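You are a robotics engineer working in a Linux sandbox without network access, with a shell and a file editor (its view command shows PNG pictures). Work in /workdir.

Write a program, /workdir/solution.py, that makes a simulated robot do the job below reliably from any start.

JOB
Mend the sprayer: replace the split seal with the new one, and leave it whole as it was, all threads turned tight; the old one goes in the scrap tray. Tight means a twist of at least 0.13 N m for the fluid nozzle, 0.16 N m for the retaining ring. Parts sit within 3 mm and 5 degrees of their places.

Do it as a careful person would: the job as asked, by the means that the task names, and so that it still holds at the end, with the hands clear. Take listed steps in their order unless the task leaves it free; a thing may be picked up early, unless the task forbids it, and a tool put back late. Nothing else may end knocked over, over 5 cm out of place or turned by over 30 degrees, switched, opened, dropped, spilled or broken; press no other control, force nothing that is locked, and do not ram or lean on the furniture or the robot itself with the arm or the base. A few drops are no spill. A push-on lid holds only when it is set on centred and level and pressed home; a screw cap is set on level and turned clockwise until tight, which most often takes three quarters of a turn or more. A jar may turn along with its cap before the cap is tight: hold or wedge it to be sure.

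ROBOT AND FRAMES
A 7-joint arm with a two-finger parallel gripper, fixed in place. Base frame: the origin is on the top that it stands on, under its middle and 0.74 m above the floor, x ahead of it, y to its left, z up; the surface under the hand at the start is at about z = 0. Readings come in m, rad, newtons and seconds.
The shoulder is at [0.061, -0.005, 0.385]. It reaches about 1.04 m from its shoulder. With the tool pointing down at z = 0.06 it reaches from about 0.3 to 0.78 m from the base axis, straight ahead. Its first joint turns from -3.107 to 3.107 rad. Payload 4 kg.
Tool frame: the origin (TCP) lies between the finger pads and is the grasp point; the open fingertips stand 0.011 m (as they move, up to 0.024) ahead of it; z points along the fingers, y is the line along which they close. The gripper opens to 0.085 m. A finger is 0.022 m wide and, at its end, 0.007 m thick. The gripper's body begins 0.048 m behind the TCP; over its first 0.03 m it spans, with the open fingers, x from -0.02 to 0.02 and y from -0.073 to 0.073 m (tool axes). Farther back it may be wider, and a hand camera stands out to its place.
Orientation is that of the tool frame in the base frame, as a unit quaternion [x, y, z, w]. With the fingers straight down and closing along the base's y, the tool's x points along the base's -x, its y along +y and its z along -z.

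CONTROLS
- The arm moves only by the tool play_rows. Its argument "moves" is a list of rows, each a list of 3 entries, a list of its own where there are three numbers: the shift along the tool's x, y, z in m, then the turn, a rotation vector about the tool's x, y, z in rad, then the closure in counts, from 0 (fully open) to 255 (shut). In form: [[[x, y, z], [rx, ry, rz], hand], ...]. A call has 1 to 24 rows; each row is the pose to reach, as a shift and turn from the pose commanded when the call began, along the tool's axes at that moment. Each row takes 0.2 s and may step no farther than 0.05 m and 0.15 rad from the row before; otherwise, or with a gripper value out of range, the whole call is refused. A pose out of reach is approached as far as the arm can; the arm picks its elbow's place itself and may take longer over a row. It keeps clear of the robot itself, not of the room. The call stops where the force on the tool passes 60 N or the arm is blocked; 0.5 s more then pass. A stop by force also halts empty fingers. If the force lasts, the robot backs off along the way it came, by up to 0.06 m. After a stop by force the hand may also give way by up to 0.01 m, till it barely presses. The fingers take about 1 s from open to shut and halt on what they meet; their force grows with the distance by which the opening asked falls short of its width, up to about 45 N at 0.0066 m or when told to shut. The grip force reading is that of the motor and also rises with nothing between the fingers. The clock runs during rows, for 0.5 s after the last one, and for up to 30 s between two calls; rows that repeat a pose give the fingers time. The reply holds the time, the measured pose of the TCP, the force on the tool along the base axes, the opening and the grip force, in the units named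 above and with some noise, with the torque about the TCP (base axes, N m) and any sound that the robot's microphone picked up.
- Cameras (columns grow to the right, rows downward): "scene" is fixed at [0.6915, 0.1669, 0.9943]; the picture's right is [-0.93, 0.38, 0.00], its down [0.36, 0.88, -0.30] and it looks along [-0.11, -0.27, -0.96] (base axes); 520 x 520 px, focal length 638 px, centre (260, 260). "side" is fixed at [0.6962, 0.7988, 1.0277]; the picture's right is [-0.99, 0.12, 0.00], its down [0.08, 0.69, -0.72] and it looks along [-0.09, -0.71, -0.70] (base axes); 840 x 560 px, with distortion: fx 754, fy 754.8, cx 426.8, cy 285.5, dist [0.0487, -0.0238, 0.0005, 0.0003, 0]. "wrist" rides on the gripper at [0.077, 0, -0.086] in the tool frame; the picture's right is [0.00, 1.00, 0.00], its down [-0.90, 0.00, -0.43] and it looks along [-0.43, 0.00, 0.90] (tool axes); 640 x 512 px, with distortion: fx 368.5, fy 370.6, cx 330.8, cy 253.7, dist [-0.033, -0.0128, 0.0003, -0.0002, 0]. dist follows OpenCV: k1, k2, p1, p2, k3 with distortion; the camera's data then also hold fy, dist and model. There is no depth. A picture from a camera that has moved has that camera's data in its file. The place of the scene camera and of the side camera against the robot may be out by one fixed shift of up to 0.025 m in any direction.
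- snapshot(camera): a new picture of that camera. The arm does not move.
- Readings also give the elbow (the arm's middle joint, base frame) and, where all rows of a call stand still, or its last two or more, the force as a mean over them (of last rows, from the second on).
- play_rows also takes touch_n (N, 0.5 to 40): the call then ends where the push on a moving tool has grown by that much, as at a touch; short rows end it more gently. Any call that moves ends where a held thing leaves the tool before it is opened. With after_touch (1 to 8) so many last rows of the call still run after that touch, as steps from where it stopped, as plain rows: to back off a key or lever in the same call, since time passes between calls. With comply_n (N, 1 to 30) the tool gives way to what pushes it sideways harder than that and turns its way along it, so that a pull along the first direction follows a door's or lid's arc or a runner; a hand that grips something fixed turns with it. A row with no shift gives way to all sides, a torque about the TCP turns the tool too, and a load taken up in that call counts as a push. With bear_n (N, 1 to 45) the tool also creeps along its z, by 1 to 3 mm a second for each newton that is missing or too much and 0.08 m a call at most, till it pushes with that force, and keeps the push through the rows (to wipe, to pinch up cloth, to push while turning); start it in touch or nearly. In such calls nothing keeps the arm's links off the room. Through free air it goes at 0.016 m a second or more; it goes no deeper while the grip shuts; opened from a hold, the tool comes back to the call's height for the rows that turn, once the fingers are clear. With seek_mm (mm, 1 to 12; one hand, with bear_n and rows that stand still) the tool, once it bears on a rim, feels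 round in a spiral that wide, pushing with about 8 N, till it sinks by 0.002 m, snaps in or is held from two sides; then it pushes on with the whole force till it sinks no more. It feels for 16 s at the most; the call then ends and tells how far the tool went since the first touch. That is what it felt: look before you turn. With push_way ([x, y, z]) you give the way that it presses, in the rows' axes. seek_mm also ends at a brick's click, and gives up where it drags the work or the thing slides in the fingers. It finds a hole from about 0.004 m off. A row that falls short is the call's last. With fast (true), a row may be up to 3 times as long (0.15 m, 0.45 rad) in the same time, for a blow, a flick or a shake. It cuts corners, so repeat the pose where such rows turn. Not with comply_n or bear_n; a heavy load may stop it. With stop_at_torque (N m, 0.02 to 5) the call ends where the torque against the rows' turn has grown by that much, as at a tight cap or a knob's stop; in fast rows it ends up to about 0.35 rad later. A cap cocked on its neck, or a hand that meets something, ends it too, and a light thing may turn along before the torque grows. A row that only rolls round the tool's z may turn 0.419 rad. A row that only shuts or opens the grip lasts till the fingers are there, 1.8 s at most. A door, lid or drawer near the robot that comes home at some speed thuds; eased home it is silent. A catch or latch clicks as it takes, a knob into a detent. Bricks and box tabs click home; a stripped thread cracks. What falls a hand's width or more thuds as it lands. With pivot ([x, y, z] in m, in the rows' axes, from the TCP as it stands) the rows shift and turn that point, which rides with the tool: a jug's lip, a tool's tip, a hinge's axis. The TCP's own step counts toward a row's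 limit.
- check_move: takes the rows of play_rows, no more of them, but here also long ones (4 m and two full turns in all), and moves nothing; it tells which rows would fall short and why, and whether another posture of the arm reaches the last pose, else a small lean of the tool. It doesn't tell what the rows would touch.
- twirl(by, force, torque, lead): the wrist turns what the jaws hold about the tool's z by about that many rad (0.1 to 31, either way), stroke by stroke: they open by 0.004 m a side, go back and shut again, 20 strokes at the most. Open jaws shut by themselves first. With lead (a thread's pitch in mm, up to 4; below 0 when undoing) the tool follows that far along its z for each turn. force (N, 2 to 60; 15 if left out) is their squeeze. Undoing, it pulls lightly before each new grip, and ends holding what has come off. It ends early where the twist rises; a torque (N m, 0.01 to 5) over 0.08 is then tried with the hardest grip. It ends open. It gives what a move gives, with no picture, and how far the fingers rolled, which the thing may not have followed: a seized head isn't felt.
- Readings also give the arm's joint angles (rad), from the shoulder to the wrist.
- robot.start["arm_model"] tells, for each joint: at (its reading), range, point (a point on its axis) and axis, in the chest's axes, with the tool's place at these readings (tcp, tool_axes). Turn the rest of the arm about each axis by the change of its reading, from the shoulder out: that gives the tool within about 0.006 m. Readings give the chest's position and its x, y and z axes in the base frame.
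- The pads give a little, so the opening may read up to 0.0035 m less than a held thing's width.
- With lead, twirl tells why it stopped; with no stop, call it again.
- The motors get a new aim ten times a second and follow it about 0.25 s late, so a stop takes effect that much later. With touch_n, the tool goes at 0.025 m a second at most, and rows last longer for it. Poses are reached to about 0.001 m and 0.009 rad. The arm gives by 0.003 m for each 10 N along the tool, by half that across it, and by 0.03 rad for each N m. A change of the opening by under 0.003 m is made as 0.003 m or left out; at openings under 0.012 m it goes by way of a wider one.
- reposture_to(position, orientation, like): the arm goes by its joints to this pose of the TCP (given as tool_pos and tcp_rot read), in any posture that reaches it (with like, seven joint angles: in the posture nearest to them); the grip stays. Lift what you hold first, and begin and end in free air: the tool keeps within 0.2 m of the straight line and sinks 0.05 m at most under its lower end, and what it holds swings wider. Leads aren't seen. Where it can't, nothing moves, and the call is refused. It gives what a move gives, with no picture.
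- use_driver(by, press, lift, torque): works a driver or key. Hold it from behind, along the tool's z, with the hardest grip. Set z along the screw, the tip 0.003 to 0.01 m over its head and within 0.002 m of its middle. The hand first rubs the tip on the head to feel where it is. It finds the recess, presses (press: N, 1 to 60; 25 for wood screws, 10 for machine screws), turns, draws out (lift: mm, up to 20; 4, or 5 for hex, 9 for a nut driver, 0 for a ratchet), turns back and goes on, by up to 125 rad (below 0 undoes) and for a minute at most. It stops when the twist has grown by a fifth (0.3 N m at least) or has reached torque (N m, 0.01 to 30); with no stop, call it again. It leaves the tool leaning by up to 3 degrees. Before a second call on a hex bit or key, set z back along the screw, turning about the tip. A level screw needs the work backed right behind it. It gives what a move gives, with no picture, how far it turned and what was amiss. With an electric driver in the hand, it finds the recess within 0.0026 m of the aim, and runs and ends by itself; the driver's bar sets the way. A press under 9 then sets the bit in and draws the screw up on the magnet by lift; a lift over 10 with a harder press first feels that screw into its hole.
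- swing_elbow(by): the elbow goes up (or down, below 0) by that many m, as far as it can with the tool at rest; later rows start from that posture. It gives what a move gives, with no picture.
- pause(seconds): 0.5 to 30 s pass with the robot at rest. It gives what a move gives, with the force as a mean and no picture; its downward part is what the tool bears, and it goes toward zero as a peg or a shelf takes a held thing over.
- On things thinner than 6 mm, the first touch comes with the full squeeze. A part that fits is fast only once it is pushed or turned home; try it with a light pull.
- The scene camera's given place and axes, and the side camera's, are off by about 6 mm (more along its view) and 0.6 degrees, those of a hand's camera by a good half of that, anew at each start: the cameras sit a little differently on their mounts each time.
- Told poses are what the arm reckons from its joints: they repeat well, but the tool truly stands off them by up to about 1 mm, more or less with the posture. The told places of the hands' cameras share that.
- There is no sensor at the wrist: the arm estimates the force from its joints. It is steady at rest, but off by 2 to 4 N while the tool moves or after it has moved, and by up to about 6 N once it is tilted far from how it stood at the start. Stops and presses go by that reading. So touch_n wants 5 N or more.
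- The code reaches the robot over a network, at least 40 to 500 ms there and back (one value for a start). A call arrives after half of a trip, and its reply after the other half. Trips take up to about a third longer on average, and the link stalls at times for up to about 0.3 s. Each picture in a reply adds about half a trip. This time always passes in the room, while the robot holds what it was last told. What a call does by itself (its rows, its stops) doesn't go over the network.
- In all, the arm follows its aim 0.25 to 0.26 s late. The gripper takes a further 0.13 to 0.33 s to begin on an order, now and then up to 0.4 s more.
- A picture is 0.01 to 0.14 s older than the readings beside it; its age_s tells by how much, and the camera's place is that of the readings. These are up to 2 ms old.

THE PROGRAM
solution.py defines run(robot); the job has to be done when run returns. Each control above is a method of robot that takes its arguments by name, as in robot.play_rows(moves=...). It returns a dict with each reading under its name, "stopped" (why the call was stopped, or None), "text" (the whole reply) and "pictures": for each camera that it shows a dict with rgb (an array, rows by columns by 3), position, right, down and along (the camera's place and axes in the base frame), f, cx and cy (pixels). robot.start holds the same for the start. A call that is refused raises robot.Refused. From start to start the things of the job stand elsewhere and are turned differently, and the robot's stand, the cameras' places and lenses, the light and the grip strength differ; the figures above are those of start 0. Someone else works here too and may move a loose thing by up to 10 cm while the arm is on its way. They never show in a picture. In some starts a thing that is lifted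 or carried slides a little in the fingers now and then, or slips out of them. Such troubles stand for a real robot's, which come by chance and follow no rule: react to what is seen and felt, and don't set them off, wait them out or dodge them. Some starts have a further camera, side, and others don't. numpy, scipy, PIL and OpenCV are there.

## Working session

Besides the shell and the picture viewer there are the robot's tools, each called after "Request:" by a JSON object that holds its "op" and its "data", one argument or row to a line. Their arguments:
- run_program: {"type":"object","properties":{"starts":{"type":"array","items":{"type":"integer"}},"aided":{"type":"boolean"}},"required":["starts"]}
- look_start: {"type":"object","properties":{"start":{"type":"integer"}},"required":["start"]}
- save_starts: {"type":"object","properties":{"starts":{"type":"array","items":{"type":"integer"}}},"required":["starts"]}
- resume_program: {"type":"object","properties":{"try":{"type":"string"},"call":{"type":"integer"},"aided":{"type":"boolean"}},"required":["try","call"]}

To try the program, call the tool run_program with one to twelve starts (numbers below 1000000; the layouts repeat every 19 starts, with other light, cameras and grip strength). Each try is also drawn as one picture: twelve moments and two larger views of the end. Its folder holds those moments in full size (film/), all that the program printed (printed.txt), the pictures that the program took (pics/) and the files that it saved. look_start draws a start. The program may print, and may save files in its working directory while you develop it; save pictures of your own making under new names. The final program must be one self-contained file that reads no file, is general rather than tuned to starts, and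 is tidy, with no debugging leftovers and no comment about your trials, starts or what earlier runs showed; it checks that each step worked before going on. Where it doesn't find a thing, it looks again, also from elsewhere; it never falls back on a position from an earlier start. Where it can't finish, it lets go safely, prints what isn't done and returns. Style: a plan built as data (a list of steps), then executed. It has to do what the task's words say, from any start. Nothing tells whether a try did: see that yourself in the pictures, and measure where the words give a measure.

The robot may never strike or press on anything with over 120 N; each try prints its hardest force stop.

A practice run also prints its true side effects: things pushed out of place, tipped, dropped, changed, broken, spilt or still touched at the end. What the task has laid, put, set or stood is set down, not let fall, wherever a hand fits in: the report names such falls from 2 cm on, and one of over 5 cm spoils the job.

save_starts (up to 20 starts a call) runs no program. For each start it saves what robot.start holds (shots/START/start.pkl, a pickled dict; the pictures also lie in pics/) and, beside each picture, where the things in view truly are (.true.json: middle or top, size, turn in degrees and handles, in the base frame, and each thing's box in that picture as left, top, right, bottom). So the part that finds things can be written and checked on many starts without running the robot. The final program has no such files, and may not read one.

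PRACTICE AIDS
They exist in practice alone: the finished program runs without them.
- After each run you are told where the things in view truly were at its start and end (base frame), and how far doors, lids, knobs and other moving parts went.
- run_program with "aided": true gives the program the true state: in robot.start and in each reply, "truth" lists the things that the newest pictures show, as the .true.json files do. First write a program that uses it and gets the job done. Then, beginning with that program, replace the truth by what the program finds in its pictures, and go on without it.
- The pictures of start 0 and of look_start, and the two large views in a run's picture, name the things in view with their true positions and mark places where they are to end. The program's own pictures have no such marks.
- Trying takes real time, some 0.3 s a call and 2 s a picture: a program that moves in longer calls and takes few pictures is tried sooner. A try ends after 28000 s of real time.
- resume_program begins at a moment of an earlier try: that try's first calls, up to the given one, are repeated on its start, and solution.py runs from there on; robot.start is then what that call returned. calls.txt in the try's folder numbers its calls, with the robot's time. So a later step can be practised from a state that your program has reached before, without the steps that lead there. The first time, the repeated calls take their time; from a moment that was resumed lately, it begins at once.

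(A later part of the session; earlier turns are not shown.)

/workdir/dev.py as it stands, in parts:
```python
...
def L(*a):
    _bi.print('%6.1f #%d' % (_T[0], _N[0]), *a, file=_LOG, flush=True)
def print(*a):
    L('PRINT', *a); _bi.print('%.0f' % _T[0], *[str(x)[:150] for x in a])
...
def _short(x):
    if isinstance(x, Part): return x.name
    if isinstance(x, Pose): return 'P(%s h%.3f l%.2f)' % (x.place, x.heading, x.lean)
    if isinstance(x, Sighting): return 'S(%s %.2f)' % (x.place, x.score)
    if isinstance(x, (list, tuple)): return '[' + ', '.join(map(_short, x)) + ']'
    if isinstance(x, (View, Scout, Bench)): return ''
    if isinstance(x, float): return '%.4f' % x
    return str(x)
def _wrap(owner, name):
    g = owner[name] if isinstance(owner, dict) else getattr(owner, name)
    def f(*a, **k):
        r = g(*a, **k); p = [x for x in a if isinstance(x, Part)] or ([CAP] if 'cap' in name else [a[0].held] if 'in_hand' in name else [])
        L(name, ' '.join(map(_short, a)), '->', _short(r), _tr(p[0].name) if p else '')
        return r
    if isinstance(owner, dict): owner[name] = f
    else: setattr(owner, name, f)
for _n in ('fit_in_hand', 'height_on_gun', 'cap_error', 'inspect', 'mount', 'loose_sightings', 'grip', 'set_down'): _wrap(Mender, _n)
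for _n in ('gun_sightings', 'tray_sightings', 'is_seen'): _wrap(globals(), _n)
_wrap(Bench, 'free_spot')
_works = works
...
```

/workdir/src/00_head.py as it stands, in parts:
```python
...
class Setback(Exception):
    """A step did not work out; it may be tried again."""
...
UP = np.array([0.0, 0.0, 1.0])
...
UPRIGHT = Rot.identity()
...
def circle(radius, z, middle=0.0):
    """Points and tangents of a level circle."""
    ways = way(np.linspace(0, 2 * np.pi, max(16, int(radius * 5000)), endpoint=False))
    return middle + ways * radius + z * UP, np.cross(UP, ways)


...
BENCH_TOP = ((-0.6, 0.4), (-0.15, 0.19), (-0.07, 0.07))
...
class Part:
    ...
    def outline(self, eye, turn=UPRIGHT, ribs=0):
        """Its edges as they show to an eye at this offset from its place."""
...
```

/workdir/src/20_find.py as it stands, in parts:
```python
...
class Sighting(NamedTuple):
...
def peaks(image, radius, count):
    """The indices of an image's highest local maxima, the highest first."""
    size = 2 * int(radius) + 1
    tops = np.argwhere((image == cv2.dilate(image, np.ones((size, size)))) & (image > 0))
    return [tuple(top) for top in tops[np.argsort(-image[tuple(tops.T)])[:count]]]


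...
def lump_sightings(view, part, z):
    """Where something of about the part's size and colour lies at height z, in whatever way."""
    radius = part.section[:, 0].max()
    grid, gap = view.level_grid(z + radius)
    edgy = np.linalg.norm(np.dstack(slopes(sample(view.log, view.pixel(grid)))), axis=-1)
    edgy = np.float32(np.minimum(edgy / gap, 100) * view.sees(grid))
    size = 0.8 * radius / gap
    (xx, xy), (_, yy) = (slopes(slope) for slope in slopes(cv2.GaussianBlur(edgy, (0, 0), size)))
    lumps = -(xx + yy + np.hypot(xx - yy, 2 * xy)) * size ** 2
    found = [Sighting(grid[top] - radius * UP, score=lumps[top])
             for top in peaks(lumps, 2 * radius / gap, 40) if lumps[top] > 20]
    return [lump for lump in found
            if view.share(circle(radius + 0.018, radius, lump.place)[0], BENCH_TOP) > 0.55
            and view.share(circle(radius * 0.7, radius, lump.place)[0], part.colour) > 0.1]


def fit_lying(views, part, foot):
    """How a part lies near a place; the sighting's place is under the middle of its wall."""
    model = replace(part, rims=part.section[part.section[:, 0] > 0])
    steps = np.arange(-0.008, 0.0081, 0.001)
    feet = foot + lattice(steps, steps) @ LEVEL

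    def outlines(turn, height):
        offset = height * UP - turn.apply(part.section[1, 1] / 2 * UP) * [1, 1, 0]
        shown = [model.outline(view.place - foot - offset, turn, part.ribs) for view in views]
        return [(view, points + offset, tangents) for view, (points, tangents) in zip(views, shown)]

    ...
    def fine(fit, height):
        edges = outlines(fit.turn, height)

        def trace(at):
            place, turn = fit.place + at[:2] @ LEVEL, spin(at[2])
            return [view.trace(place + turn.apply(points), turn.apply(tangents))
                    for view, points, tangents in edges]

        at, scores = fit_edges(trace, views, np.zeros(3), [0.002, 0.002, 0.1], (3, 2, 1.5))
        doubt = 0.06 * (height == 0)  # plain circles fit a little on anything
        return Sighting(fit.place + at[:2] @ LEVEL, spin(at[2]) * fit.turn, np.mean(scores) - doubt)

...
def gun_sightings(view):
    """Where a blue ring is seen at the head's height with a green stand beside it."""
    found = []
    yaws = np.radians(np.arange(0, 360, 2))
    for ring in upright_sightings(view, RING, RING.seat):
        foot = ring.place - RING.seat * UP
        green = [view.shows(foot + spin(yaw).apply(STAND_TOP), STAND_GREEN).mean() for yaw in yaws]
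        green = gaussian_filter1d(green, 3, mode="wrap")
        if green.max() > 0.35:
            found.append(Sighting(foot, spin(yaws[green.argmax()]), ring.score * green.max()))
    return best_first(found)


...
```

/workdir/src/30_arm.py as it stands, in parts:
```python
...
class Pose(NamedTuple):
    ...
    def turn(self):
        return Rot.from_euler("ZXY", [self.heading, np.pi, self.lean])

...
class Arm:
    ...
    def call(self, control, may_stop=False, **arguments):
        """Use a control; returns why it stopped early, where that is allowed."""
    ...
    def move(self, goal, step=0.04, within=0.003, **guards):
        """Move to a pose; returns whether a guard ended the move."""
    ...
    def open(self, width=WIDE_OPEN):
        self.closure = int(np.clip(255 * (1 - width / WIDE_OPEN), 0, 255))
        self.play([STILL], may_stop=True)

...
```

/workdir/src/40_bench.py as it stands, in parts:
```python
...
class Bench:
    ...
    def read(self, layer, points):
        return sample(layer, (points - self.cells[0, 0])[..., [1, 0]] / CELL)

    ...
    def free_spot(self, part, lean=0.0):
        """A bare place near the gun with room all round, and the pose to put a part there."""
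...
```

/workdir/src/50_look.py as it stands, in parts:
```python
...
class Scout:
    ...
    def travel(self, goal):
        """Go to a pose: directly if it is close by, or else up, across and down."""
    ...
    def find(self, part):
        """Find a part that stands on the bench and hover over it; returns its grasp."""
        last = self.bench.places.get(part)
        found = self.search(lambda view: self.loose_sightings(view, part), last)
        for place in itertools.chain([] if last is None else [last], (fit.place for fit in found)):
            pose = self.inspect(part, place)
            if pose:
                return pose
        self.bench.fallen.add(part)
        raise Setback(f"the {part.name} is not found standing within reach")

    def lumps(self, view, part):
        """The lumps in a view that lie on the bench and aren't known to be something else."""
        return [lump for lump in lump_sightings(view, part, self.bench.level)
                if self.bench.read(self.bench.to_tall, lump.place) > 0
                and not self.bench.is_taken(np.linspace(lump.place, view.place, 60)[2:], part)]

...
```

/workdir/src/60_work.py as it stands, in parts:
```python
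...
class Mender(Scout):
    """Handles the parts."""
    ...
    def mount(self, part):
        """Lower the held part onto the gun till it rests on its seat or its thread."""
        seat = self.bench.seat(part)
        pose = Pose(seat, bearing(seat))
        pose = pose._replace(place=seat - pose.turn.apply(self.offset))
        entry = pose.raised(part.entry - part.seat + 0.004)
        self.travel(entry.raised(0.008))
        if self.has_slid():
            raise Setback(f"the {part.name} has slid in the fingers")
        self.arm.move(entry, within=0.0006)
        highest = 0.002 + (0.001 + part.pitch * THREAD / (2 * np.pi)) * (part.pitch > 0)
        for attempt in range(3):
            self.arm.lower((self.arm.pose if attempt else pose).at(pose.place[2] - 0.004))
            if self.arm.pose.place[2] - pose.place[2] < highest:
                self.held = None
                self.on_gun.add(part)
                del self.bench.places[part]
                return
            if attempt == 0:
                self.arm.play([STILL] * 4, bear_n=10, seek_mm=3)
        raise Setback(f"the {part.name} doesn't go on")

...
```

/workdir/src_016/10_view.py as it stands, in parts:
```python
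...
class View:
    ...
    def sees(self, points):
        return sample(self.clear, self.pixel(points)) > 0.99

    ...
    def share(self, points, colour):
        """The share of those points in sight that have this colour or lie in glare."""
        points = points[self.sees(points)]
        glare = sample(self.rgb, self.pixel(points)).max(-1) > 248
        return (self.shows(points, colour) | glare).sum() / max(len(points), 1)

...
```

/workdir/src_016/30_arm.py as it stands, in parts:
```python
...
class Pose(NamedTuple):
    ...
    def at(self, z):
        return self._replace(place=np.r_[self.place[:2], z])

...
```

View /workdir/v/f1.png

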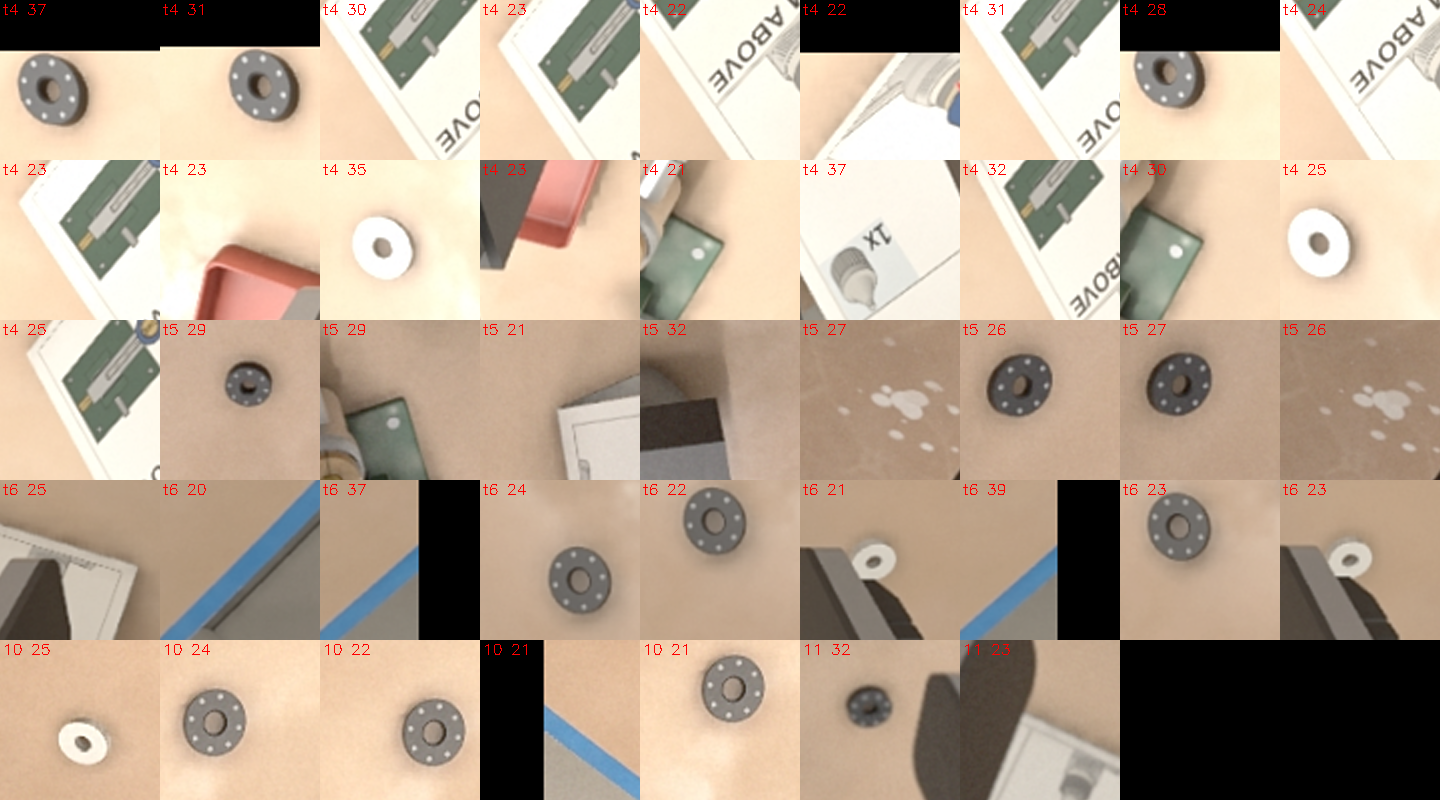

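```bash
cd /workdir && cat > ed.py <<'E'
def sub(p,a,b):
    p='/workdir/'+p; s=open(p).read(); assert a in s,(p,a); open(p,'w').write(s.replace(a,b,1))
def between(p,a,b,new):
    p='/workdir/'+p; s=open(p).read(); i=s.index(a); j=s.index(b,i) if b else len(s); open(p,'w').write(s[:i]+new+s[j:])
E
python - <<'E'
from ed import *
sub('src/20_find.py',"shown = [model.outline(view.place - foot - offset, turn, part.ribs) for view in views]","ribs = part.ribs if height else 0\n        shown = [model.outline(view.place - foot - offset, turn, ribs) for view in views]")
sub('src/20_find.py',"doubt = 0.06 *","doubt = 0.05 *")
between('src/20_find.py',"    found = [Sighting(grid[top] - radius","def fit_lying",'''    found = []
    for top in peaks(lumps * (lumps > 20), 2 * radius / gap, 40):
        inside, outside = (circle(size, 0, grid[top])[0] for size in (0.7 * radius, radius + 0.018))
        if (view.sees(outside).mean() > 0.75 and view.share(outside, BENCH_TOP) > 0.55
                and view.share(inside, part.colour) > 0.1):
            found.append(Sighting(grid[top] - radius * UP, score=lumps[top]))
    return found


''')
sub('src/50_look.py',"lump.place) > 0\n","lump.place) > 0.015\n")
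sub('src/50_look.py',"60)[2:]","60)[1:]")
sub('src/60_work.py','''        raise Setback(f"the {part.name} doesn't go on")''','''        self.bench.fallen.add(part)
        raise Setback(f"the {part.name} doesn't go on")''')
sub('dev.py',"'grip', 'set_down'): _wrap(Mender, _n)","'grip', 'set_down', 'lumps', 'examine'): _wrap(Mender, _n)")
sub('dev.py',"_wrap(Bench, 'free_spot')","_wrap(Bench, 'free_spot'); _wrap(Bench, 'righting')")
sub('dev.py',"return 'S(%s %.2f)' % (x.place, x.score)","return 'S(%s %.2f%s)' % (x.place, x.score, '' if x.turn is UPRIGHT else ' ax%s' % x.turn.apply(UP).round(2))")
E
cat > exb.py <<'E'

# ---- practice only: let parts fall, to exercise the recovery
_todo = set()
_park = Mender.park
def _drop_park(self, lean=None):
    part = self.held
    if part.name in _todo and lean is None and abs(self.arm.pose.lean) < 0.05:
        _todo.discard(part.name); a = self.arm; rng = np.random.default_rng(int(a.reading['clock'] * 10))
        spot, pose = self.bench.free_spot(part)
        self.travel(pose._replace(lean=rng.uniform(0.1, 0.45)).at(rng.uniform(0.07, 0.16)))
        a.open(part.width + 0.01); a.call('pause', seconds=1); L('DROP', part.name, a.pose.place)
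        a.move(a.pose._replace(lean=0.0))
        raise Setback('left the tool (made to)')
    return _park(self, lean)
Mender.park = _drop_park
_run2 = run
def run(robot):
    if DROP(robot): _todo.update(('retaining ring', 'air cap', 'fluid nozzle', 'air baffle'))
    _run2(robot)
def DROP(robot): return int(robot.start['pictures']['wrist']['rgb'].sum()) % 3 != 0
E
python f6.py | grep "nozzle\|t 99" | cut -c1-150 | awk -F'roll' '{print $1}'; ./build.sh dev.py exb.py
```

```text
_start1 fluid nozzle   t127 y-156 | high n1 rank 0 d 1.4 s 39 others [] | close 3 -> t127 y 121 s0.50 
_start1 air cap        t 99 y-140 | high n0 rank -1 d -1.0 s 0 others []
_start4 fluid nozzle   t 90 y  69 | high n2 rank 0 d 4.6 s 44 others [23] | close 3 -> t 90 y -20 s0.44 
_start4 fluid nozzle   t 90 y  79 | high n4 rank 0 d 6.1 s 41 others [31, 23, 23] | close 3 -> t 90 y 171 s0.47 
_start4 air cap        t 99 y  57 | high n3 rank 0 d 4.6 s 30 others [23, 21]
_start4 fluid nozzle   t  0 y  61 | high n4 rank 2 d 187.1 s 26 others [37, 32, 25] | close 3 -> t  0 y   0 s0.50
_start5 fluid nozzle   t  0 y 120 | high n3 rank 0 d 2.6 s 35 others [29, 21] | close 3 -> t  0 y   0 s0.55
_start5 air cap        t 99 y  -6 | high n0 rank -1 d -1.0 s 0 others [] | close 3 -> t 99 y 176 s0.59 
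_start5 fluid nozzle   t 90 y  72 | high n2 rank 0 d 6.4 s 43 others [27] | close 3 -> t 90 y 160 s0.47 
_start5 fluid nozzle   t127 y  54 | high n2 rank 0 d 7.9 s 44 others [26] | close 3 -> t127 y 166 s0.49 
_start6 fluid nozzle   t  0 y -55 | high n1 rank 0 d 3.0 s 40 others [] | close 3 -> t  0 y   0 s0.49
_start6 air cap        t 99 y -80 | high n0 rank -1 d -1.0 s 0 others []
_start6 fluid nozzle   t127 y-146 | high n1 rank 0 d 6.8 s 40 others [] | close 3 -> t127 y 166 s0.47 
_start6 fluid nozzle   t127 y-154 | high n1 rank 0 d 7.7 s 44 others [] | close 3 -> t127 y -17 s0.52 
start10 fluid nozzle   t 90 y -34 | high n1 rank 0 d 6.0 s 34 others [] | close 3 -> t 90 y-125 s0.49 
start10 air cap        t 99 y  57 | high n1 rank 0 d 3.6 s 41 others [] | close 3 -> t 99 y -33 s0.54 
start10 fluid nozzle   t127 y -26 | high n1 rank 0 d 289.2 s 26 others [] | close 3 -> t127 y-141 s0.52 
start11 fluid nozzle   t 90 y-144 | high n1 rank 0 d 2.6 s 43 others []
1498 solution.py
```

Request:
{"op": "run_program", "data": {
  "starts": [39,40,41,42,43,44,45,46,47,48,49,50],
  "aided": true
}}

```text
start 39: the program ran to its end; ended at 849 s after 469 calls; force stops 0; side effects: none; picture: runs/017_start39/film.png
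truly, at the start (base frame, m): new seal middle [0.296, 0.276, 0.004], turned -133.0 degrees; air cap middle [0.442, -0.124, 0.13], turned -45.0 degrees; retaining ring middle [0.442, -0.124, 0.107], turned -45.0 degrees; gun scrap top [0.715, -0.27, 0.004], turned -70.0 degrees
truly, at the end (base frame, m): new seal middle [0.442, -0.123, 0.102], turned 159.0 degrees; air cap middle [0.442, -0.124, 0.13], turned -45.0 degrees; fluid nozzle middle [0.442, -0.124, 0.126], turned -71.0 degrees; retaining ring middle [0.442, -0.124, 0.107], turned -158.0 degrees; split seal middle [0.719, -0.271, 0.008], turned -50.0 degrees; gun scrap top [0.716, -0.27, 0.004], turned -70.0 degrees; gun leaflet middle [0.743, 0.057, 0.133], turned -58.0 degrees
168 Setback (take off the retaining ring): left the tool (made to)
224 Setback (take off the air cap): left the tool (made to)
334 Setback (take off the fluid nozzle): left the tool (made to)
391 Setback (take off the air baffle): left the tool (made to)
849 The sprayer is mended.

start 40: the program ran to its end; ended at 1056 s after 538 calls; force stops 0; side effects: none; picture: runs/017_start40/film.png
truly, at the start (base frame, m): new seal middle [0.674, 0.383, 0.004], turned -94.0 degrees; air cap middle [0.583, 0.265, 0.13], turned -135.0 degrees; retaining ring middle [0.583, 0.265, 0.107], turned -135.0 degrees; gun scrap top [0.392, -0.058, 0.004], turned -149.0 degrees
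truly, at the end (base frame, m): new seal middle [0.674, 0.383, 0.004], turned -94.0 degrees; air baffle middle [0.583, 0.265, 0.11], turned -135.0 degrees; air cap middle [0.493, 0.356, 0.016], turned -134.0 degrees; fluid nozzle middle [0.583, 0.265, 0.126], turned -135.0 degrees; retaining ring middle [0.509, 0.392, 0.017], turned 114.0 degrees; split seal middle [0.583, 0.265, 0.102], turned -135.0 degrees; gun scrap top [0.392, -0.058, 0.004], turned -149.0 degrees; gun leaflet middle [0.813, 0.117, 0.133], turned -139.0 degrees; scrap tray middle [0.392, -0.058, 0.013], turned -149.0 degrees
150 Setback (take off the retaining ring): left the tool (made to)
474 Setback (take off the air cap): left the tool (made to)
637 Setback (take off the air cap): the air cap is nowhere to be seen
844 Setback (take off the air cap): the air cap is nowhere to be seen
1054 Setback (take off the air cap): the air cap is nowhere to be seen
1056 Not done: take off the air cap; take off the fluid nozzle; take off the air baffle; put the split seal in the scrap tray; put on the new seal; put on the air ba

start 41: the program ran to its end; ended at 940 s after 519 calls; force stops 0; side effects: none; picture: runs/017_start41/film.png
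truly, at the start (base frame, m): new seal middle [0.656, -0.167, 0.004], turned -12.0 degrees; air cap middle [0.654, -0.053, 0.13], turned 135.0 degrees; retaining ring middle [0.654, -0.053, 0.107], turned 135.0 degrees; gun scrap top [0.417, 0.216, 0.004], turned 175.0 degrees; gun leaflet middle [0.453, -0.349, 0.133], turned 130.0 degrees
truly, at the end (base frame, m): new seal middle [0.655, -0.053, 0.102], turned 43.0 degrees; air cap middle [0.654, -0.053, 0.13], turned 135.0 degrees; fluid nozzle middle [0.654, -0.053, 0.126], turned 26.0 degrees; retaining ring middle [0.654, -0.053, 0.107], turned 55.0 degrees; split seal middle [0.416, 0.213, 0.008], turned 171.0 degrees; gun scrap top [0.417, 0.216, 0.004], turned 175.0 degrees; gun leaflet middle [0.453, -0.349, 0.133], turned 130.0 degrees
146 Setback (take off the retaining ring): left the tool (made to)
198 Setback (take off the air cap): left the tool (made to)
313 Setback (take off the fluid nozzle): left the tool (made to)
437 Setback (take off the air baffle): left the tool (made to)
729 Setback (put on the air cap): the air cap has slid in the fingers
940 The sprayer is mended.

start 42: the program ran to its end; ended at 984 s after 508 calls; force stops 0; side effects: none; picture: runs/017_start42/film.png
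truly, at the start (base frame, m): new seal middle [0.717, 0.05, 0.004], turned -92.0 degrees; air cap middle [0.583, 0.018, 0.13], turned 135.0 degrees; fluid nozzle middle [0.583, 0.018, 0.126], turned 135.0 degrees; retaining ring middle [0.583, 0.018, 0.107], turned 135.0 degrees; gun scrap top [0.259, 0.212, 0.004], turned 146.0 degrees; gun leaflet middle [0.489, -0.274, 0.133], turned 132.0 degrees
truly, at the end (base frame, m): new seal middle [0.583, 0.018, 0.102], turned -95.0 degrees; air cap middle [0.584, 0.018, 0.13], turned 134.0 degrees; fluid nozzle middle [0.583, 0.018, 0.126], turned 53.0 degrees; retaining ring middle [0.583, 0.018, 0.107], turned 60.0 degrees; split seal middle [0.255, 0.209, 0.008], turned -179.0 degrees; gun scrap top [0.259, 0.212, 0.004], turned 146.0 degrees; gun leaflet middle [0.489, -0.274, 0.133], turned 132.0 degrees
160 Setback (take off the retaining ring): left the tool (made to)
220 Setback (take off the air cap): left the tool (made to)
342 Setback (take off the fluid nozzle): left the tool (made to)
394 Setback (take off the air baffle): stopped in row 5: the held thing left the tool; the commanded pose is now the measured one
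984 The sprayer is mended.

start 43: the program ran to its end; ended at 324 s after 164 calls; force stops 0; side effects: none; picture: runs/017_start43/film.png
truly, at the start (base frame, m): new seal middle [0.756, -0.201, 0.004], turned -62.0 degrees; air cap middle [0.5, -0.225, 0.13], turned -180.0 degrees; retaining ring middle [0.5, -0.225, 0.107], turned 180.0 degrees; gun scrap top [0.158, -0.419, 0.004], turned 175.0 degrees; gun leaflet middle [0.41, -0.608, 0.133], turned -176.0 degrees; scrap tray middle [0.158, -0.419, 0.013], turned 175.0 degrees
truly, at the end (base frame, m): new seal middle [0.756, -0.201, 0.004], turned -62.0 degrees; air baffle middle [0.5, -0.225, 0.11], turned -180.0 degrees; air cap middle [0.5, -0.225, 0.13], turned -180.0 degrees; fluid nozzle middle [0.5, -0.225, 0.126], turned -180.0 degrees; retaining ring middle [0.697, -0.426, 0.017], turned 18.0 degrees; split seal middle [0.5, -0.225, 0.102], turned -180.0 degrees; gun scrap top [0.158, -0.419, 0.004], turned 175.0 degrees; gun leaflet middle [0.41, -0.608, 0.133], turned -176.0 degrees
166 Setback (take off the retaining ring): left the tool (made to)
220 Setback (take off the retaining ring): the arm can't get to a pose
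269 Setback (take off the retaining ring): the arm can't get to a pose
319 Setback (take off the retaining ring): the arm can't get to a pose
324 Not done: take off the retaining ring; take off the air cap; take off the fluid nozzle; take off the air baffle; put the split seal in the scrap tray; put on th

start 44: the program ran to its end; ended at 643 s after 368 calls; force stops 0; side effects: none; picture: runs/017_start44/film.png
truly, at the start (base frame, m): new seal middle [0.196, -0.275, 0.004], turned -64.0 degrees; air cap middle [0.477, 0.018, 0.13], turned 45.0 degrees; retaining ring middle [0.477, 0.018, 0.107], turned 45.0 degrees; gun scrap top [0.658, 0.355, 0.004], turned 77.0 degrees; gun leaflet middle [0.274, 0.299, 0.133], turned 50.0 degrees
truly, at the end (base frame, m): new seal middle [0.478, 0.017, 0.102], turned 2.0 degrees; air cap middle [0.478, 0.018, 0.13], turned 45.0 degrees; fluid nozzle middle [0.477, 0.018, 0.126], turned -50.0 degrees; retaining ring middle [0.477, 0.018, 0.107], turned -33.0 degrees; split seal middle [0.659, 0.356, 0.008], turned 75.0 degrees; gun scrap top [0.659, 0.355, 0.004], turned 77.0 degrees; gun leaflet middle [0.274, 0.299, 0.133], turned 50.0 degrees
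643 The sprayer is mended.

start 45: the program ran to its end; ended at 1224 s after 565 calls; force stops 0; side effects: none; picture: runs/017_start45/film.png
truly, at the start (base frame, m): new seal middle [0.136, 0.83, 0.004], turned 10.0 degrees; air cap middle [0.225, 0.5, 0.13], turned -90.0 degrees; fluid nozzle middle [0.225, 0.5, 0.126], turned -90.0 degrees; retaining ring middle [0.225, 0.5, 0.107], turned -90.0 degrees; gun scrap top [0.325, 0.144, 0.004], turned -115.0 degrees
truly, at the end (base frame, m): new seal middle [0.136, 0.83, 0.004], turned 10.0 degrees; air baffle middle [0.225, 0.5, 0.11], turned -90.0 degrees; air cap middle [0.225, 0.5, 0.13], turned -90.0 degrees; fluid nozzle middle [0.225, 0.5, 0.126], turned -90.0 degrees; retaining ring middle [0.449, 0.743, 0.017], turned -170.0 degrees; split seal middle [0.225, 0.5, 0.102], turned -90.0 degrees; gun scrap top [0.325, 0.144, 0.004], turned -115.0 degrees; gun leaflet middle [0.626, 0.475, 0.133], turned -85.0 degrees
173 Setback (take off the retaining ring): left the tool (made to)
541 Setback (take off the retaining ring): the retaining ring is nowhere to be seen
858 Setback (take off the retaining ring): the retaining ring is nowhere to be seen
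1216 Setback (take off the retaining ring): the retaining ring is nowhere to be seen
1224 Not done: take off the retaining ring; take off the air cap; take off the fluid nozzle; take off the air baffle; put the split seal in the scrap tray; put on th

start 46: the program ran to its end; ended at 1461 s after 660 calls; force stops 0; side effects: none; picture: runs/017_start46/film.png
truly, at the start (base frame, m): new seal middle [0.621, -0.047, 0.004], turned 29.0 degrees; air cap middle [0.583, 0.018, 0.13], turned 135.0 degrees; retaining ring middle [0.583, 0.018, 0.107], turned 135.0 degrees; gun scrap top [0.345, 0.229, 0.004], turned 112.0 degrees; gun leaflet middle [0.339, -0.189, 0.133], turned 127.0 degrees
truly, at the end (base frame, m): new seal middle [0.584, 0.018, 0.102], turned 109.0 degrees; air cap middle [0.584, 0.018, 0.13], turned 135.0 degrees; fluid nozzle middle [0.583, 0.018, 0.126], turned -32.0 degrees; retaining ring middle [0.583, 0.018, 0.107], turned -14.0 degrees; split seal middle [0.346, 0.228, 0.008], turned 172.0 degrees; gun scrap top [0.345, 0.229, 0.004], turned 112.0 degrees; gun leaflet middle [0.339, -0.189, 0.133], turned 127.0 degrees
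179 Setback (take off the retaining ring): left the tool (made to)
465 Setback (take off the air cap): left the tool (made to)
552 Setback (take off the air cap): the arm can't get to a pose
686 Setback (take off the fluid nozzle): left the tool (made to)
831 Setback (take off the air baffle): left the tool (made to)
1460 The sprayer is mended.

start 47: the program ran to its end; ended at 1229 s after 577 calls; force stops 0; side effects: none; picture: runs/017_start47/film.png
truly, at the start (base frame, m): new seal middle [0.642, 0.383, 0.004], turned 89.0 degrees; air cap middle [0.583, 0.265, 0.13], turned -135.0 degrees; retaining ring middle [0.583, 0.265, 0.107], turned -135.0 degrees; gun scrap top [0.484, -0.057, 0.004], turned -152.0 degrees
truly, at the end (base frame, m): new seal middle [0.584, 0.266, 0.102], turned 82.0 degrees; air cap middle [0.584, 0.265, 0.13], turned -135.0 degrees; fluid nozzle middle [0.583, 0.265, 0.126], turned 116.0 degrees; retaining ring middle [0.583, 0.265, 0.107], turned 59.0 degrees; gun leaflet middle [0.806, -0.03, 0.133], turned -130.0 degrees
178 Setback (take off the retaining ring): left the tool (made to)
389 Setback (take off the air cap): left the tool (made to)
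595 Setback (take off the fluid nozzle): left the tool (made to)
661 Setback (take off the air baffle): left the tool (made to)
1229 The sprayer is mended.

start 48: the program ran to its end; ended at 980 s after 499 calls; force stops 0; side effects: none; picture: runs/017_start48/film.png
truly, at the start (base frame, m): new seal middle [0.001, 0.358, 0.004], turned 124.0 degrees; air cap middle [0.4, 0.225, 0.13], turned 0.0 degrees; retaining ring middle [0.4, 0.225, 0.107], turned 0.0 degrees; gun scrap top [0.748, 0.209, 0.004], turned 15.0 degrees
truly, at the end (base frame, m): new seal middle [0.399, 0.225, 0.102], turned 58.0 degrees; air cap middle [0.4, 0.225, 0.13], turned 0.0 degrees; fluid nozzle middle [0.4, 0.225, 0.126], turned -97.0 degrees; retaining ring middle [0.4, 0.225, 0.107], turned -95.0 degrees; split seal middle [0.753, 0.211, 0.008], turned -17.0 degrees; gun scrap top [0.749, 0.21, 0.004], turned 15.0 degrees
162 Setback (take off the retaining ring): left the tool (made to)
293 Setback (take off the air cap): left the tool (made to)
414 Setback (take off the fluid nozzle): left the tool (made to)
481 Setback (take off the air baffle): left the tool (made to)
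980 The sprayer is mended.

start 49: the program ran to its end; ended at 908 s after 528 calls; force stops 0; side effects: none; picture: runs/017_start49/film.png
truly, at the start (base frame, m): new seal middle [0.051, -0.441, 0.004], turned -59.0 degrees; air cap middle [0.35, -0.325, 0.13], turned 0.0 degrees; retaining ring middle [0.35, -0.325, 0.107], turned 0.0 degrees; gun scrap top [0.664, -0.18, 0.004], turned 4.0 degrees; gun leaflet middle [0.467, 0.027, 0.133], turned 8.0 degrees; scrap tray middle [0.664, -0.18, 0.013], turned 4.0 degrees
truly, at the end (base frame, m): new seal middle [0.35, -0.325, 0.102], turned -16.0 degrees; air cap middle [0.35, -0.325, 0.13], turned 0.0 degrees; fluid nozzle middle [0.35, -0.325, 0.126], turned -97.0 degrees; retaining ring middle [0.35, -0.325, 0.107], turned -83.0 degrees; split seal middle [0.664, -0.175, 0.008], turned 32.0 degrees; gun scrap top [0.664, -0.18, 0.004], turned 4.0 degrees; gun leaflet middle [0.467, 0.027, 0.133], turned 8.0 degrees
144 Setback (take off the retaining ring): left the tool (made to)
198 Setback (take off the air cap): left the tool (made to)
248 Setback (take off the air cap): stopped in row 6: the held thing left the tool; the commanded pose is now the measured one
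356 Setback (take off the fluid nozzle): left the tool (made to)
412 Setback (take off the air baffle): left the tool (made to)
576 Setback (screw the fluid nozzle on tight): the fluid nozzle has slid in the fingers
908 The sprayer is mended.

start 50: the program ran to its end; ended at 246 s after 146 calls; force stops 0; side effects: none; picture: runs/017_start50/film.png
truly, at the start (base frame, m): new seal middle [0.406, 0.038, 0.004], turned -101.0 degrees; air cap middle [0.275, 0.4, 0.13], turned 90.0 degrees; fluid nozzle middle [0.275, 0.4, 0.126], turned 90.0 degrees; retaining ring middle [0.275, 0.4, 0.107], turned 90.0 degrees; gun scrap top [0.301, 0.738, 0.004], turned 95.0 degrees
truly, at the end (base frame, m): new seal middle [0.406, 0.038, 0.004], turned -101.0 degrees; air baffle middle [0.275, 0.4, 0.11], turned 90.0 degrees; air cap middle [0.275, 0.4, 0.13], turned 90.0 degrees; fluid nozzle middle [0.275, 0.4, 0.126], turned 90.0 degrees; retaining ring middle [0.389, 0.329, 0.022], turned -45.0 degrees; split seal middle [0.275, 0.4, 0.102], turned 90.0 degrees; gun scrap top [0.301, 0.738, 0.004], turned 95.0 degrees
153 Setback (take off the retaining ring): left the tool (made to)
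230 Setback (take off the retaining ring): the arm can't get to a pose
236 Setback (take off the retaining ring): the arm can't get to a pose
243 Setback (take off the retaining ring): the arm can't get to a pose
246 Not done: take off the retaining ring; take off the air cap; take off the fluid nozzle; take off the air baffle; put the split seal in the scrap tray; put on th
```

```bash
cd /workdir; for s in 43 50; do echo == $s; grep -n "DROP\|righting\|examine\|free_spot\|PRINT" runs/017_start$s/log.txt | cut -c1-230 | head -9; n=$(grep -n "can't get" runs/017_start$s/log.txt | head -1 | cut -d: -f1); sed -n "$((n-9)),$((n-4))p" runs/017_start$s/log.txt | cut -c1-240; done; echo == 46;  n=$(grep -n "can't get" runs/017_start46/log.txt | head -1 | cut -d: -f1); sed -n "$((n-10)),$((n-4))p" runs/017_start46/log.txt | cut -c1-240; echo == 45; grep "lumps\|examine" runs/017_start45/log.txt | cut -c1-200 | head -12; echo == 40; grep "lumps  air\|examine  air" runs/017_start40/log.txt | cut -c1-200 | head -5
```

```text
== 43
101: 151.8 #74 free_spot  retaining ring -> [[ 0.56  -0.34   0.001], P([ 0.56  -0.34   0.034] h-0.597 l0.00)] ([0.5, -0.225, 0.179], -113.0, 0)
108: 164.8 #79 DROP retaining ring [ 0.56   -0.3394  0.122 ]
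111: 166.3 #80 PRINT Setback (take off the retaining ring): left the tool (made to)
135: 203.8 #101 examine  retaining ring [ 0.7058 -0.4257  0.001 ] -> S([ 0.6965 -0.426   0.001 ] 0.70 ax[ 0. -0. -1.]) ([0.697, -0.426, 0.017], 18.0, 180)
136: 203.8 #101 righting  retaining ring S([ 0.6965 -0.426   0.001 ] 0.70 ax[ 0. -0. -1.]) -> [P([ 0.6973 -0.4144  0.0386] h-1.637 l1.00), -0.7000] ([0.697, -0.426, 0.017], 18.0, 180)
146: 220.1 #110 PRINT Setback (take off the retaining ring): the arm can't get to a pose
166: 253.9 #127 examine  retaining ring [ 0.6914 -0.4164  0.001 ] -> S([ 0.6965 -0.426   0.001 ] 0.70 ax[ 0. -0. -1.]) ([0.697, -0.426, 0.017], 18.0, 180)
167: 253.9 #127 righting  retaining ring S([ 0.6965 -0.426   0.001 ] 0.70 ax[ 0. -0. -1.]) -> [P([ 0.6973 -0.4144  0.0386] h-1.637 l1.00), -0.7000] ([0.697, -0.426, 0.017], 18.0, 180)
176: 268.8 #135 PRINT Setback (take off the retaining ring): the arm can't get to a pose
 206.9 #102   . play_ 1  [0.6422, -0.3853, 0.1253] F [-0.2, 0.0, 0.1] Tz -0.05 w 0.0752 j [0.675, -1.881] 
 208.7 #103   . play_ 4  [0.6425, -0.3853, 0.1948] F [0.0, -0.3, -1.5] Tz -0.08 w 0.0752 j [0.681, -1.913] 
 210.7 #104   . swing 0 {'by': 0.3} [0.6424, -0.3853, 0.1949] F [-0.7, -0.6, -0.6] Tz -0.03 w 0.0752 j [0.262, -2.025] 
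 212.6 #105   . play_ 13  [0.6507, -0.3899, 0.1949] F [0.2, 0.7, -0.2] Tz 0.04 w 0.0752 j [0.37, -1.953] 
 214.0 #106   . play_ 11  [0.6504, -0.3899, 0.1944] F [-0.1, 1.3, -1.0] Tz -0.04 w 0.0752 j [0.38, -1.934] 
 215.5 #107   . play_ 10  [0.6505, -0.3896, 0.1947] F [0.3, -0.6, -0.9] Tz 0.01 w 0.0752 j [0.394, -1.922] 
== 50
95: 139.5 #76 free_spot  retaining ring -> [[ 0.4     0.34   -0.0003], P([0.4    0.34   0.0327] h0.785 l0.00)] ([0.275, 0.4, 0.179], 156.0, 0)
102: 151.5 #81 DROP retaining ring [0.4003 0.3402 0.131 ]
105: 152.7 #82 PRINT Setback (take off the retaining ring): left the tool (made to)
129: 184.8 #103 examine  retaining ring [ 0.487   0.439  -0.0003] -> S([ 0.5017  0.4478 -0.0003] 0.69 ax[ 0. -0. -1.]) ([0.502, 0.447, 0.017], -81.0, 180)
130: 184.8 #103 righting  retaining ring S([ 0.5017  0.4478 -0.0003] 0.69 ax[ 0. -0. -1.]) -> [P([0.5017 0.4362 0.0373] h1.578 l1.00), -0.7000] ([0.502, 0.447, 0.017], -81.0, 180)
142: 207.3 #113 free_spot  retaining ring -0.7000 -> [[ 0.4     0.34   -0.0003], P([0.4045 0.3445 0.0346] h0.785 l-0.70)] ([0.502, 0.447, 0.174], -80.0, 180)
158: 229.7 #127 PRINT Setback (take off the retaining ring): the arm can't get to a pose
169: 236.4 #135 PRINT Setback (take off the retaining ring): the arm can't get to a pose
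180: 243.1 #143 PRINT Setback (take off the retaining ring): the arm can't get to a pose
 220.4 #119 is_seen  retaining ring S([ 0.3962  0.3365 -0.0003] 0.47) -> False ([0.389, 0.329, 0.022], -45.0, 90)
 222.1 #120   . play_ 1  [0.4041, 0.3443, 0.0794] F [-0.7, 2.1, -1.1] Tz 0.36 w 0.0853 j [0.929, -2.794] 
 223.9 #121   . play_ 6  [0.4045, 0.3447, 0.1951] F [-0.3, 2.1, 0.4] Tz 0.31 w 0.0853 j [0.981, -2.759] 
 225.5 #122   . play_ 7  [0.3987, 0.338, 0.2795] F [0.2, 2.6, -0.4] Tz 0.2 w 0.0853 j [0.211, -3.056] 
 226.4 #123   . play_ 4  [0.3958, 0.3365, 0.288] F [0.0, 2.4, 0.3] Tz 0.27 w 0.0853 j [0.216, -3.051] 
 227.2 #124   . play_ 4  [0.3943, 0.3353, 0.296] F [0.0, 1.1, -0.2] Tz 0.1 w 0.0853 j [0.222, -3.049] 
== 46
 538.4 #238 set_down  P([ 0.5457 -0.1051  0.0283] h-0.729 l-0.70) -> None 
 538.4 #239 is_seen  air cap S([ 0.5351 -0.0956 -0.0006] 0.36) -> False ([0.534, -0.093, 0.016], 82.0, 0)
 541.0 #240   . play_ 1  [0.5454, -0.1054, 0.0731] F [-2.9, 0.1, -1.2] Tz -0.18 w 0.0851 j [-0.618, -0.574] 
 543.2 #241   . play_ 6  [0.5459, -0.1055, 0.1956] F [-1.5, 0.3, -1.0] Tz -0.01 w 0.0851 j [-0.66, -0.632] 
 545.9 #242   . play_ 7  [0.5415, -0.1043, 0.3162] F [-2.1, -0.4, -1.8] Tz -0.02 w 0.0851 j [-0.372, -0.555] 
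 547.1 #243   . play_ 2  [0.5417, -0.1051, 0.3211] F [-2.4, -0.9, -1.9] Tz -0.08 w 0.0851 j [-0.372, -0.564] 
 548.3 #244   . play_ 2  [0.542, -0.105, 0.3256] F [-1.7, -0.4, -1.7] Tz -0.04 w 0.0851 j [-0.374, -0.562] 
== 45
 182.5 #89 lumps   retaining ring -> [] ([0.449, 0.743, 0.017], -170.0, 0)
 188.8 #92 lumps   retaining ring -> [S([ 0.4549  0.751  -0.0006] 34.62)] ([0.449, 0.743, 0.017], -170.0, 0)
 209.6 #103 lumps   retaining ring -> [] ([0.449, 0.743, 0.017], -170.0, 0)
 209.6 #103 lumps   retaining ring -> [] ([0.449, 0.743, 0.017], -170.0, 0)
 209.6 #103 lumps   retaining ring -> [] ([0.449, 0.743, 0.017], -170.0, 0)
 209.6 #103 examine  retaining ring [ 0.4549  0.751  -0.0006] -> None ([0.449, 0.743, 0.017], -170.0, 0)
 219.2 #109 lumps   retaining ring -> [S([ 0.149   0.8168 -0.0006] 44.62), S([ 0.444   0.7469 -0.0006] 35.62)] ([0.449, 0.743, 0.017], -170.0, 0)
 247.3 #121 lumps   retaining ring -> [] ([0.449, 0.743, 0.017], -170.0, 0)
 247.3 #121 lumps   retaining ring -> [] ([0.449, 0.743, 0.017], -170.0, 0)
 247.3 #121 lumps   retaining ring -> [] ([0.449, 0.743, 0.017], -170.0, 0)
 247.3 #121 examine  retaining ring [ 0.149   0.8168 -0.0006] -> None ([0.449, 0.743, 0.017], -170.0, 0)
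 276.2 #134 lumps   retaining ring -> [] ([0.449, 0.743, 0.017], -170.0, 0)
== 40
 611.6 #318 examine  air cap [ 0.4819  0.3335 -0.0002] -> None ([0.493, 0.356, 0.016], -134.0, 0)
 817.9 #420 examine  air cap [ 0.4831  0.3333 -0.0002] -> None ([0.493, 0.356, 0.016], -134.0, 0)
1027.6 #523 examine  air cap [ 0.4833  0.3331 -0.0002] -> None ([0.493, 0.356, 0.016], -134.0, 0)
```

```bash
cd /workdir && grep -H "examine\|righting" runs/017_start{39,40,41,42,46,47,48,49}/log.txt | sed -e 's/runs\/017_start//; s/\/log.txt//; s/retaining //; s/fluid //; s/air //' | python3 -c "
import sys,re
for l in sys.stdin:
    l=re.sub(r' +',' ',l.strip())
    if 'righting' in l: print('    R',re.sub(r'.*-> \[P\(\[.*?\]','',l)[:30])
    else: print(re.sub(r'\[[^\]]*\] ->','->',l)[:130])
"
```

```text
39: 197.3 #109 examine ring -> S([ 0.5269 -0.0033 0. ] 0.70 ax[0. 0. 1.]) ([0.528, -0.004, 0.017], -98.0, 0)
39: 252.8 #141 examine cap -> S([ 0.3768 -0.2612 0. ] 0.66 ax[0. 0. 1.]) ([0.377, -0.262, 0.016], -64.0, 0)
39: 362.5 #195 examine nozzle -> S([0.5187 0.0339 0. ] 0.56 ax[0. 0. 1.]) ([0.52, 0.033, 0.011], -107.0, 0)
39: 422.2 #229 examine baffle -> S([0.4342 0.0172 0. ] 0.74 ax[0. 0. 1.]) ([0.435, 0.017, 0.005], -18.0, 0)
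40: 181.3 #99 examine ring -> S([ 0.5812 0.4331 -0.0002] 0.68 ax[ 0. 0. -1.]) ([0.582, 0.433, 0.017], 75.0, 180)
    R  h-0.878 l-0.50), 1.0000] ([0.
40: 246.7 #133 examine ring -> S([ 0.4847 0.3716 -0.0002] 0.48 ax[-0.69 -0.72 0. ]) ([0.489, 0.368, 0.022], 131.0, 90)
    R  h0.808 l0.90), -0.6708] ([0.4
40: 314.6 #167 examine ring -> S([ 0.3726 0.2925 -0.0002] 0.69 ax[ 0. -0. -1.]) ([0.373, 0.292, 0.017], 168.0, 180)
    R  h0.752 l-0.70), 1.0000] ([0.3
40: 380.6 #200 examine ring -> S([ 0.4902 0.3697 -0.0002] 0.71 ax[0.76 0.64 0. ]) ([0.491, 0.369, 0.022], 130.0, 90)
    R  h0.700 l-0.40), 1.0000] ([0.4
40: 447.2 #233 examine ring -> S([ 0.4858 0.3645 -0.0002] 0.69 ax[0. 0. 1.]) ([0.486, 0.364, 0.017], 98.0, 0)
40: 611.6 #318 examine cap -> None ([0.493, 0.356, 0.016], -134.0, 0)
40: 817.9 #420 examine cap -> None ([0.493, 0.356, 0.016], -134.0, 0)
40:1027.6 #523 examine cap -> None ([0.493, 0.356, 0.016], -134.0, 0)
41: 173.9 #96 examine ring -> S([0.7066 0.1253 0.0001] 0.70 ax[0. 0. 1.]) ([0.706, 0.126, 0.017], 73.0, 0)
41: 227.9 #128 examine cap -> S([ 0.5945 -0.1508 0.0001] 0.50 ax[0. 0. 1.]) ([0.594, -0.147, 0.016], 118.0, 0)
41: 344.3 #183 examine nozzle -> S([ 0.5137 -0.0537 0.0001] 0.43 ax[-0.98 0.2 0. ]) ([0.507, -0.053, 0.01], 80.0, 90)
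    R  h-0.203 l0.60), -0.7000] ([0.
41: 409.4 #217 examine nozzle -> S([ 0.3931 -0.0154 0.0001] 0.48 ax[0. 0. 1.]) ([0.393, -0.015, 0.011], 46.0, 0)
41: 466.4 #250 examine baffle -> S([0.6239 0.1807 0.0001] 0.70 ax[0. 0. 1.]) ([0.623, 0.181, 0.005], 150.0, 0)
42: 191.0 #96 examine ring -> S([ 0.699 -0.0851 -0.0001] 0.69 ax[0. 0. 1.]) ([0.699, -0.085, 0.017], 52.0, 0)
42: 257.0 #132 examine cap -> S([ 0.7897 0.1519 -0.0001] 0.63 ax[0. 0. 1.]) ([0.79, 0.152, 0.016], 139.0, 0)
42: 373.1 #184 examine nozzle -> S([ 0.7422 0.1596 -0.0001] 0.48 ax[0. 0. 1.]) ([0.742, 0.159, 0.011], 68.0, 0)
42: 423.5 #210 examine baffle -> S([ 0.6744 0.1561 -0.0001] 0.73 ax[0. 0. 1.]) ([0.674, 0.156, 0.005], 149.0, 0)
46: 212.7 #97 examine ring -> S([ 0.7623 0.1777 -0.0006] 0.71 ax[ 0. -0. -1.]) ([0.762, 0.178, 0.017], 152.0, 180)
    R  h0.248 l0.20), 1.0000] ([0.76
46: 283.8 #128 examine ring -> S([ 0.6361 0.2864 -0.0006] 0.70 ax[ 0. -0. -1.]) ([0.636, 0.286, 0.017], 159.0, 180)
    R  h-1.109 l-0.70), 1.0000] ([0.
46: 360.4 #161 examine ring -> S([ 0.6171 0.2779 -0.0006] 0.71 ax[0.9 0.44 0. ]) ([0.617, 0.278, 0.023], -64.0, 90)
    R  h0.452 l-0.20), 1.0000] ([0.6
46: 435.4 #193 examine ring -> S([ 0.6052 0.2845 -0.0006] 0.70 ax[0. 0. 1.]) ([0.605, 0.285, 0.017], 12.0, 0)
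46: 499.3 #224 examine cap -> S([ 0.7536 0.142 -0.0006] 0.56 ax[-0.77 0.62 -0.16]) ([0.749, 0.146, 0.014], 46.0, 99)
    R  h-0.673 l1.00), -0.7000] ([0.
46: 590.1 #267 examine cap -> S([ 0.5343 -0.0953 -0.0006] 0.46 ax[0. 0. 1.]) ([0.534, -0.093, 0.016], 82.0, 0)
46: 720.0 #320 examine nozzle -> S([ 0.7416 0.1629 -0.0006] 0.44 ax[-0.98 -0.19 0. ]) ([0.735, 0.162, 0.01], 100.0, 90)
    R  h0.191 l0.90), -0.6708] ([0.7
46: 796.8 #352 examine nozzle -> S([ 0.5982 -0.1501 -0.0006] 0.51 ax[0. 0. 1.]) ([0.598, -0.15, 0.011], -32.0, 0)
46: 867.6 #385 examine baffle -> S([ 0.666 0.1398 -0.0006] 0.71 ax[0. 0. 1.]) ([0.665, 0.14, 0.005], 153.0, 0)
47: 210.8 #100 examine ring -> S([ 0.5609 0.4288 -0.0002] 0.70 ax[ 0. 0. -1.]) ([0.561, 0.429, 0.017], 96.0, 180)
    R  h-0.863 l-0.60), 1.0000] ([0.
47: 284.7 #133 examine ring -> S([ 0.4888 0.3701 -0.0002] 0.72 ax[0.76 0.65 0. ]) ([0.489, 0.37, 0.023], 130.0, 90)
    R  h0.704 l-0.40), 1.0000] ([0.4
47: 358.5 #166 examine ring -> S([ 0.4842 0.3627 -0.0002] 0.69 ax[0. 0. 1.]) ([0.484, 0.363, 0.017], 73.0, 0)
47: 423.1 #199 examine cap -> S([ 0.7079 0.148 -0.0002] 0.53 ax[-0.98 -0.12 -0.16]) ([0.702, 0.147, 0.014], 4.0, 99)
    R  h0.124 l0.80), -0.7000] ([0.7
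47: 498.9 #234 examine cap -> S([ 0.3529 0.3118 -0.0002] 0.65 ax[0. 0. 1.]) ([0.353, 0.312, 0.016], -133.0, 0)
47: 627.9 #287 examine nozzle -> S([ 0.6938 0.1489 -0.0002] 0.52 ax[0. 0. 1.]) ([0.694, 0.149, 0.011], 134.0, 0)
47: 695.7 #320 examine baffle -> S([ 0.627 0.1019 -0.0002] 0.75 ax[0. 0. 1.]) ([0.627, 0.102, 0.005], -157.0, 0)
48: 194.2 #99 examine ring -> S([ 0.3702 0.3759 -0.0003] 0.75 ax[0.75 0.66 0. ]) ([0.371, 0.376, 0.023], -49.0, 90)
    R  h0.716 l-0.40), 1.0000] ([0.3
48: 264.2 #132 examine ring -> S([ 0.4806 0.3807 -0.0003] 0.70 ax[0. 0. 1.]) ([0.481, 0.381, 0.017], -86.0, 0)
48: 327.2 #166 examine cap -> S([ 0.3444 0.3442 -0.0003] 0.65 ax[0. 0. 1.]) ([0.345, 0.344, 0.016], 9.0, 0)
48: 447.6 #221 examine nozzle -> S([ 0.4571 0.0943 -0.0003] 0.50 ax[0. 0. 1.]) ([0.458, 0.094, 0.011], -100.0, 0)
48: 516.2 #256 examine baffle -> S([ 0.2646 0.27 -0.0003] 0.73 ax[0. 0. 1.]) ([0.265, 0.27, 0.005], 19.0, 0)
49: 171.2 #97 examine ring -> S([ 0.2923 -0.4584 0.0003] 0.71 ax[0. 0. 1.]) ([0.292, -0.458, 0.017], -96.0, 0)
49: 227.2 #131 examine cap -> S([ 0.2139 -0.3512 0.0003] 0.55 ax[ 0.94 -0.31 -0.16]) ([0.219, -0.352, 0.014], 68.0, 99)
    R  h-0.317 l0.00), 1.0000] ([0.2
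49: 278.3 #160 examine cap -> S([ 0.2701 -0.3263 0.0003] 0.65 ax[0. 0. 1.]) ([0.27, -0.326, 0.016], 164.0, 0)
49: 384.6 #214 examine nozzle -> S([ 0.409 -0.4686 0.0003] 0.52 ax[0. 0. 1.]) ([0.409, -0.468, 0.011], -85.0, 0)
49: 439.8 #247 examine baffle -> S([ 0.1743 -0.396 0.0003] 0.75 ax[0. 0. 1.]) ([0.174, -0.396, 0.005], -172.0, 180)
```

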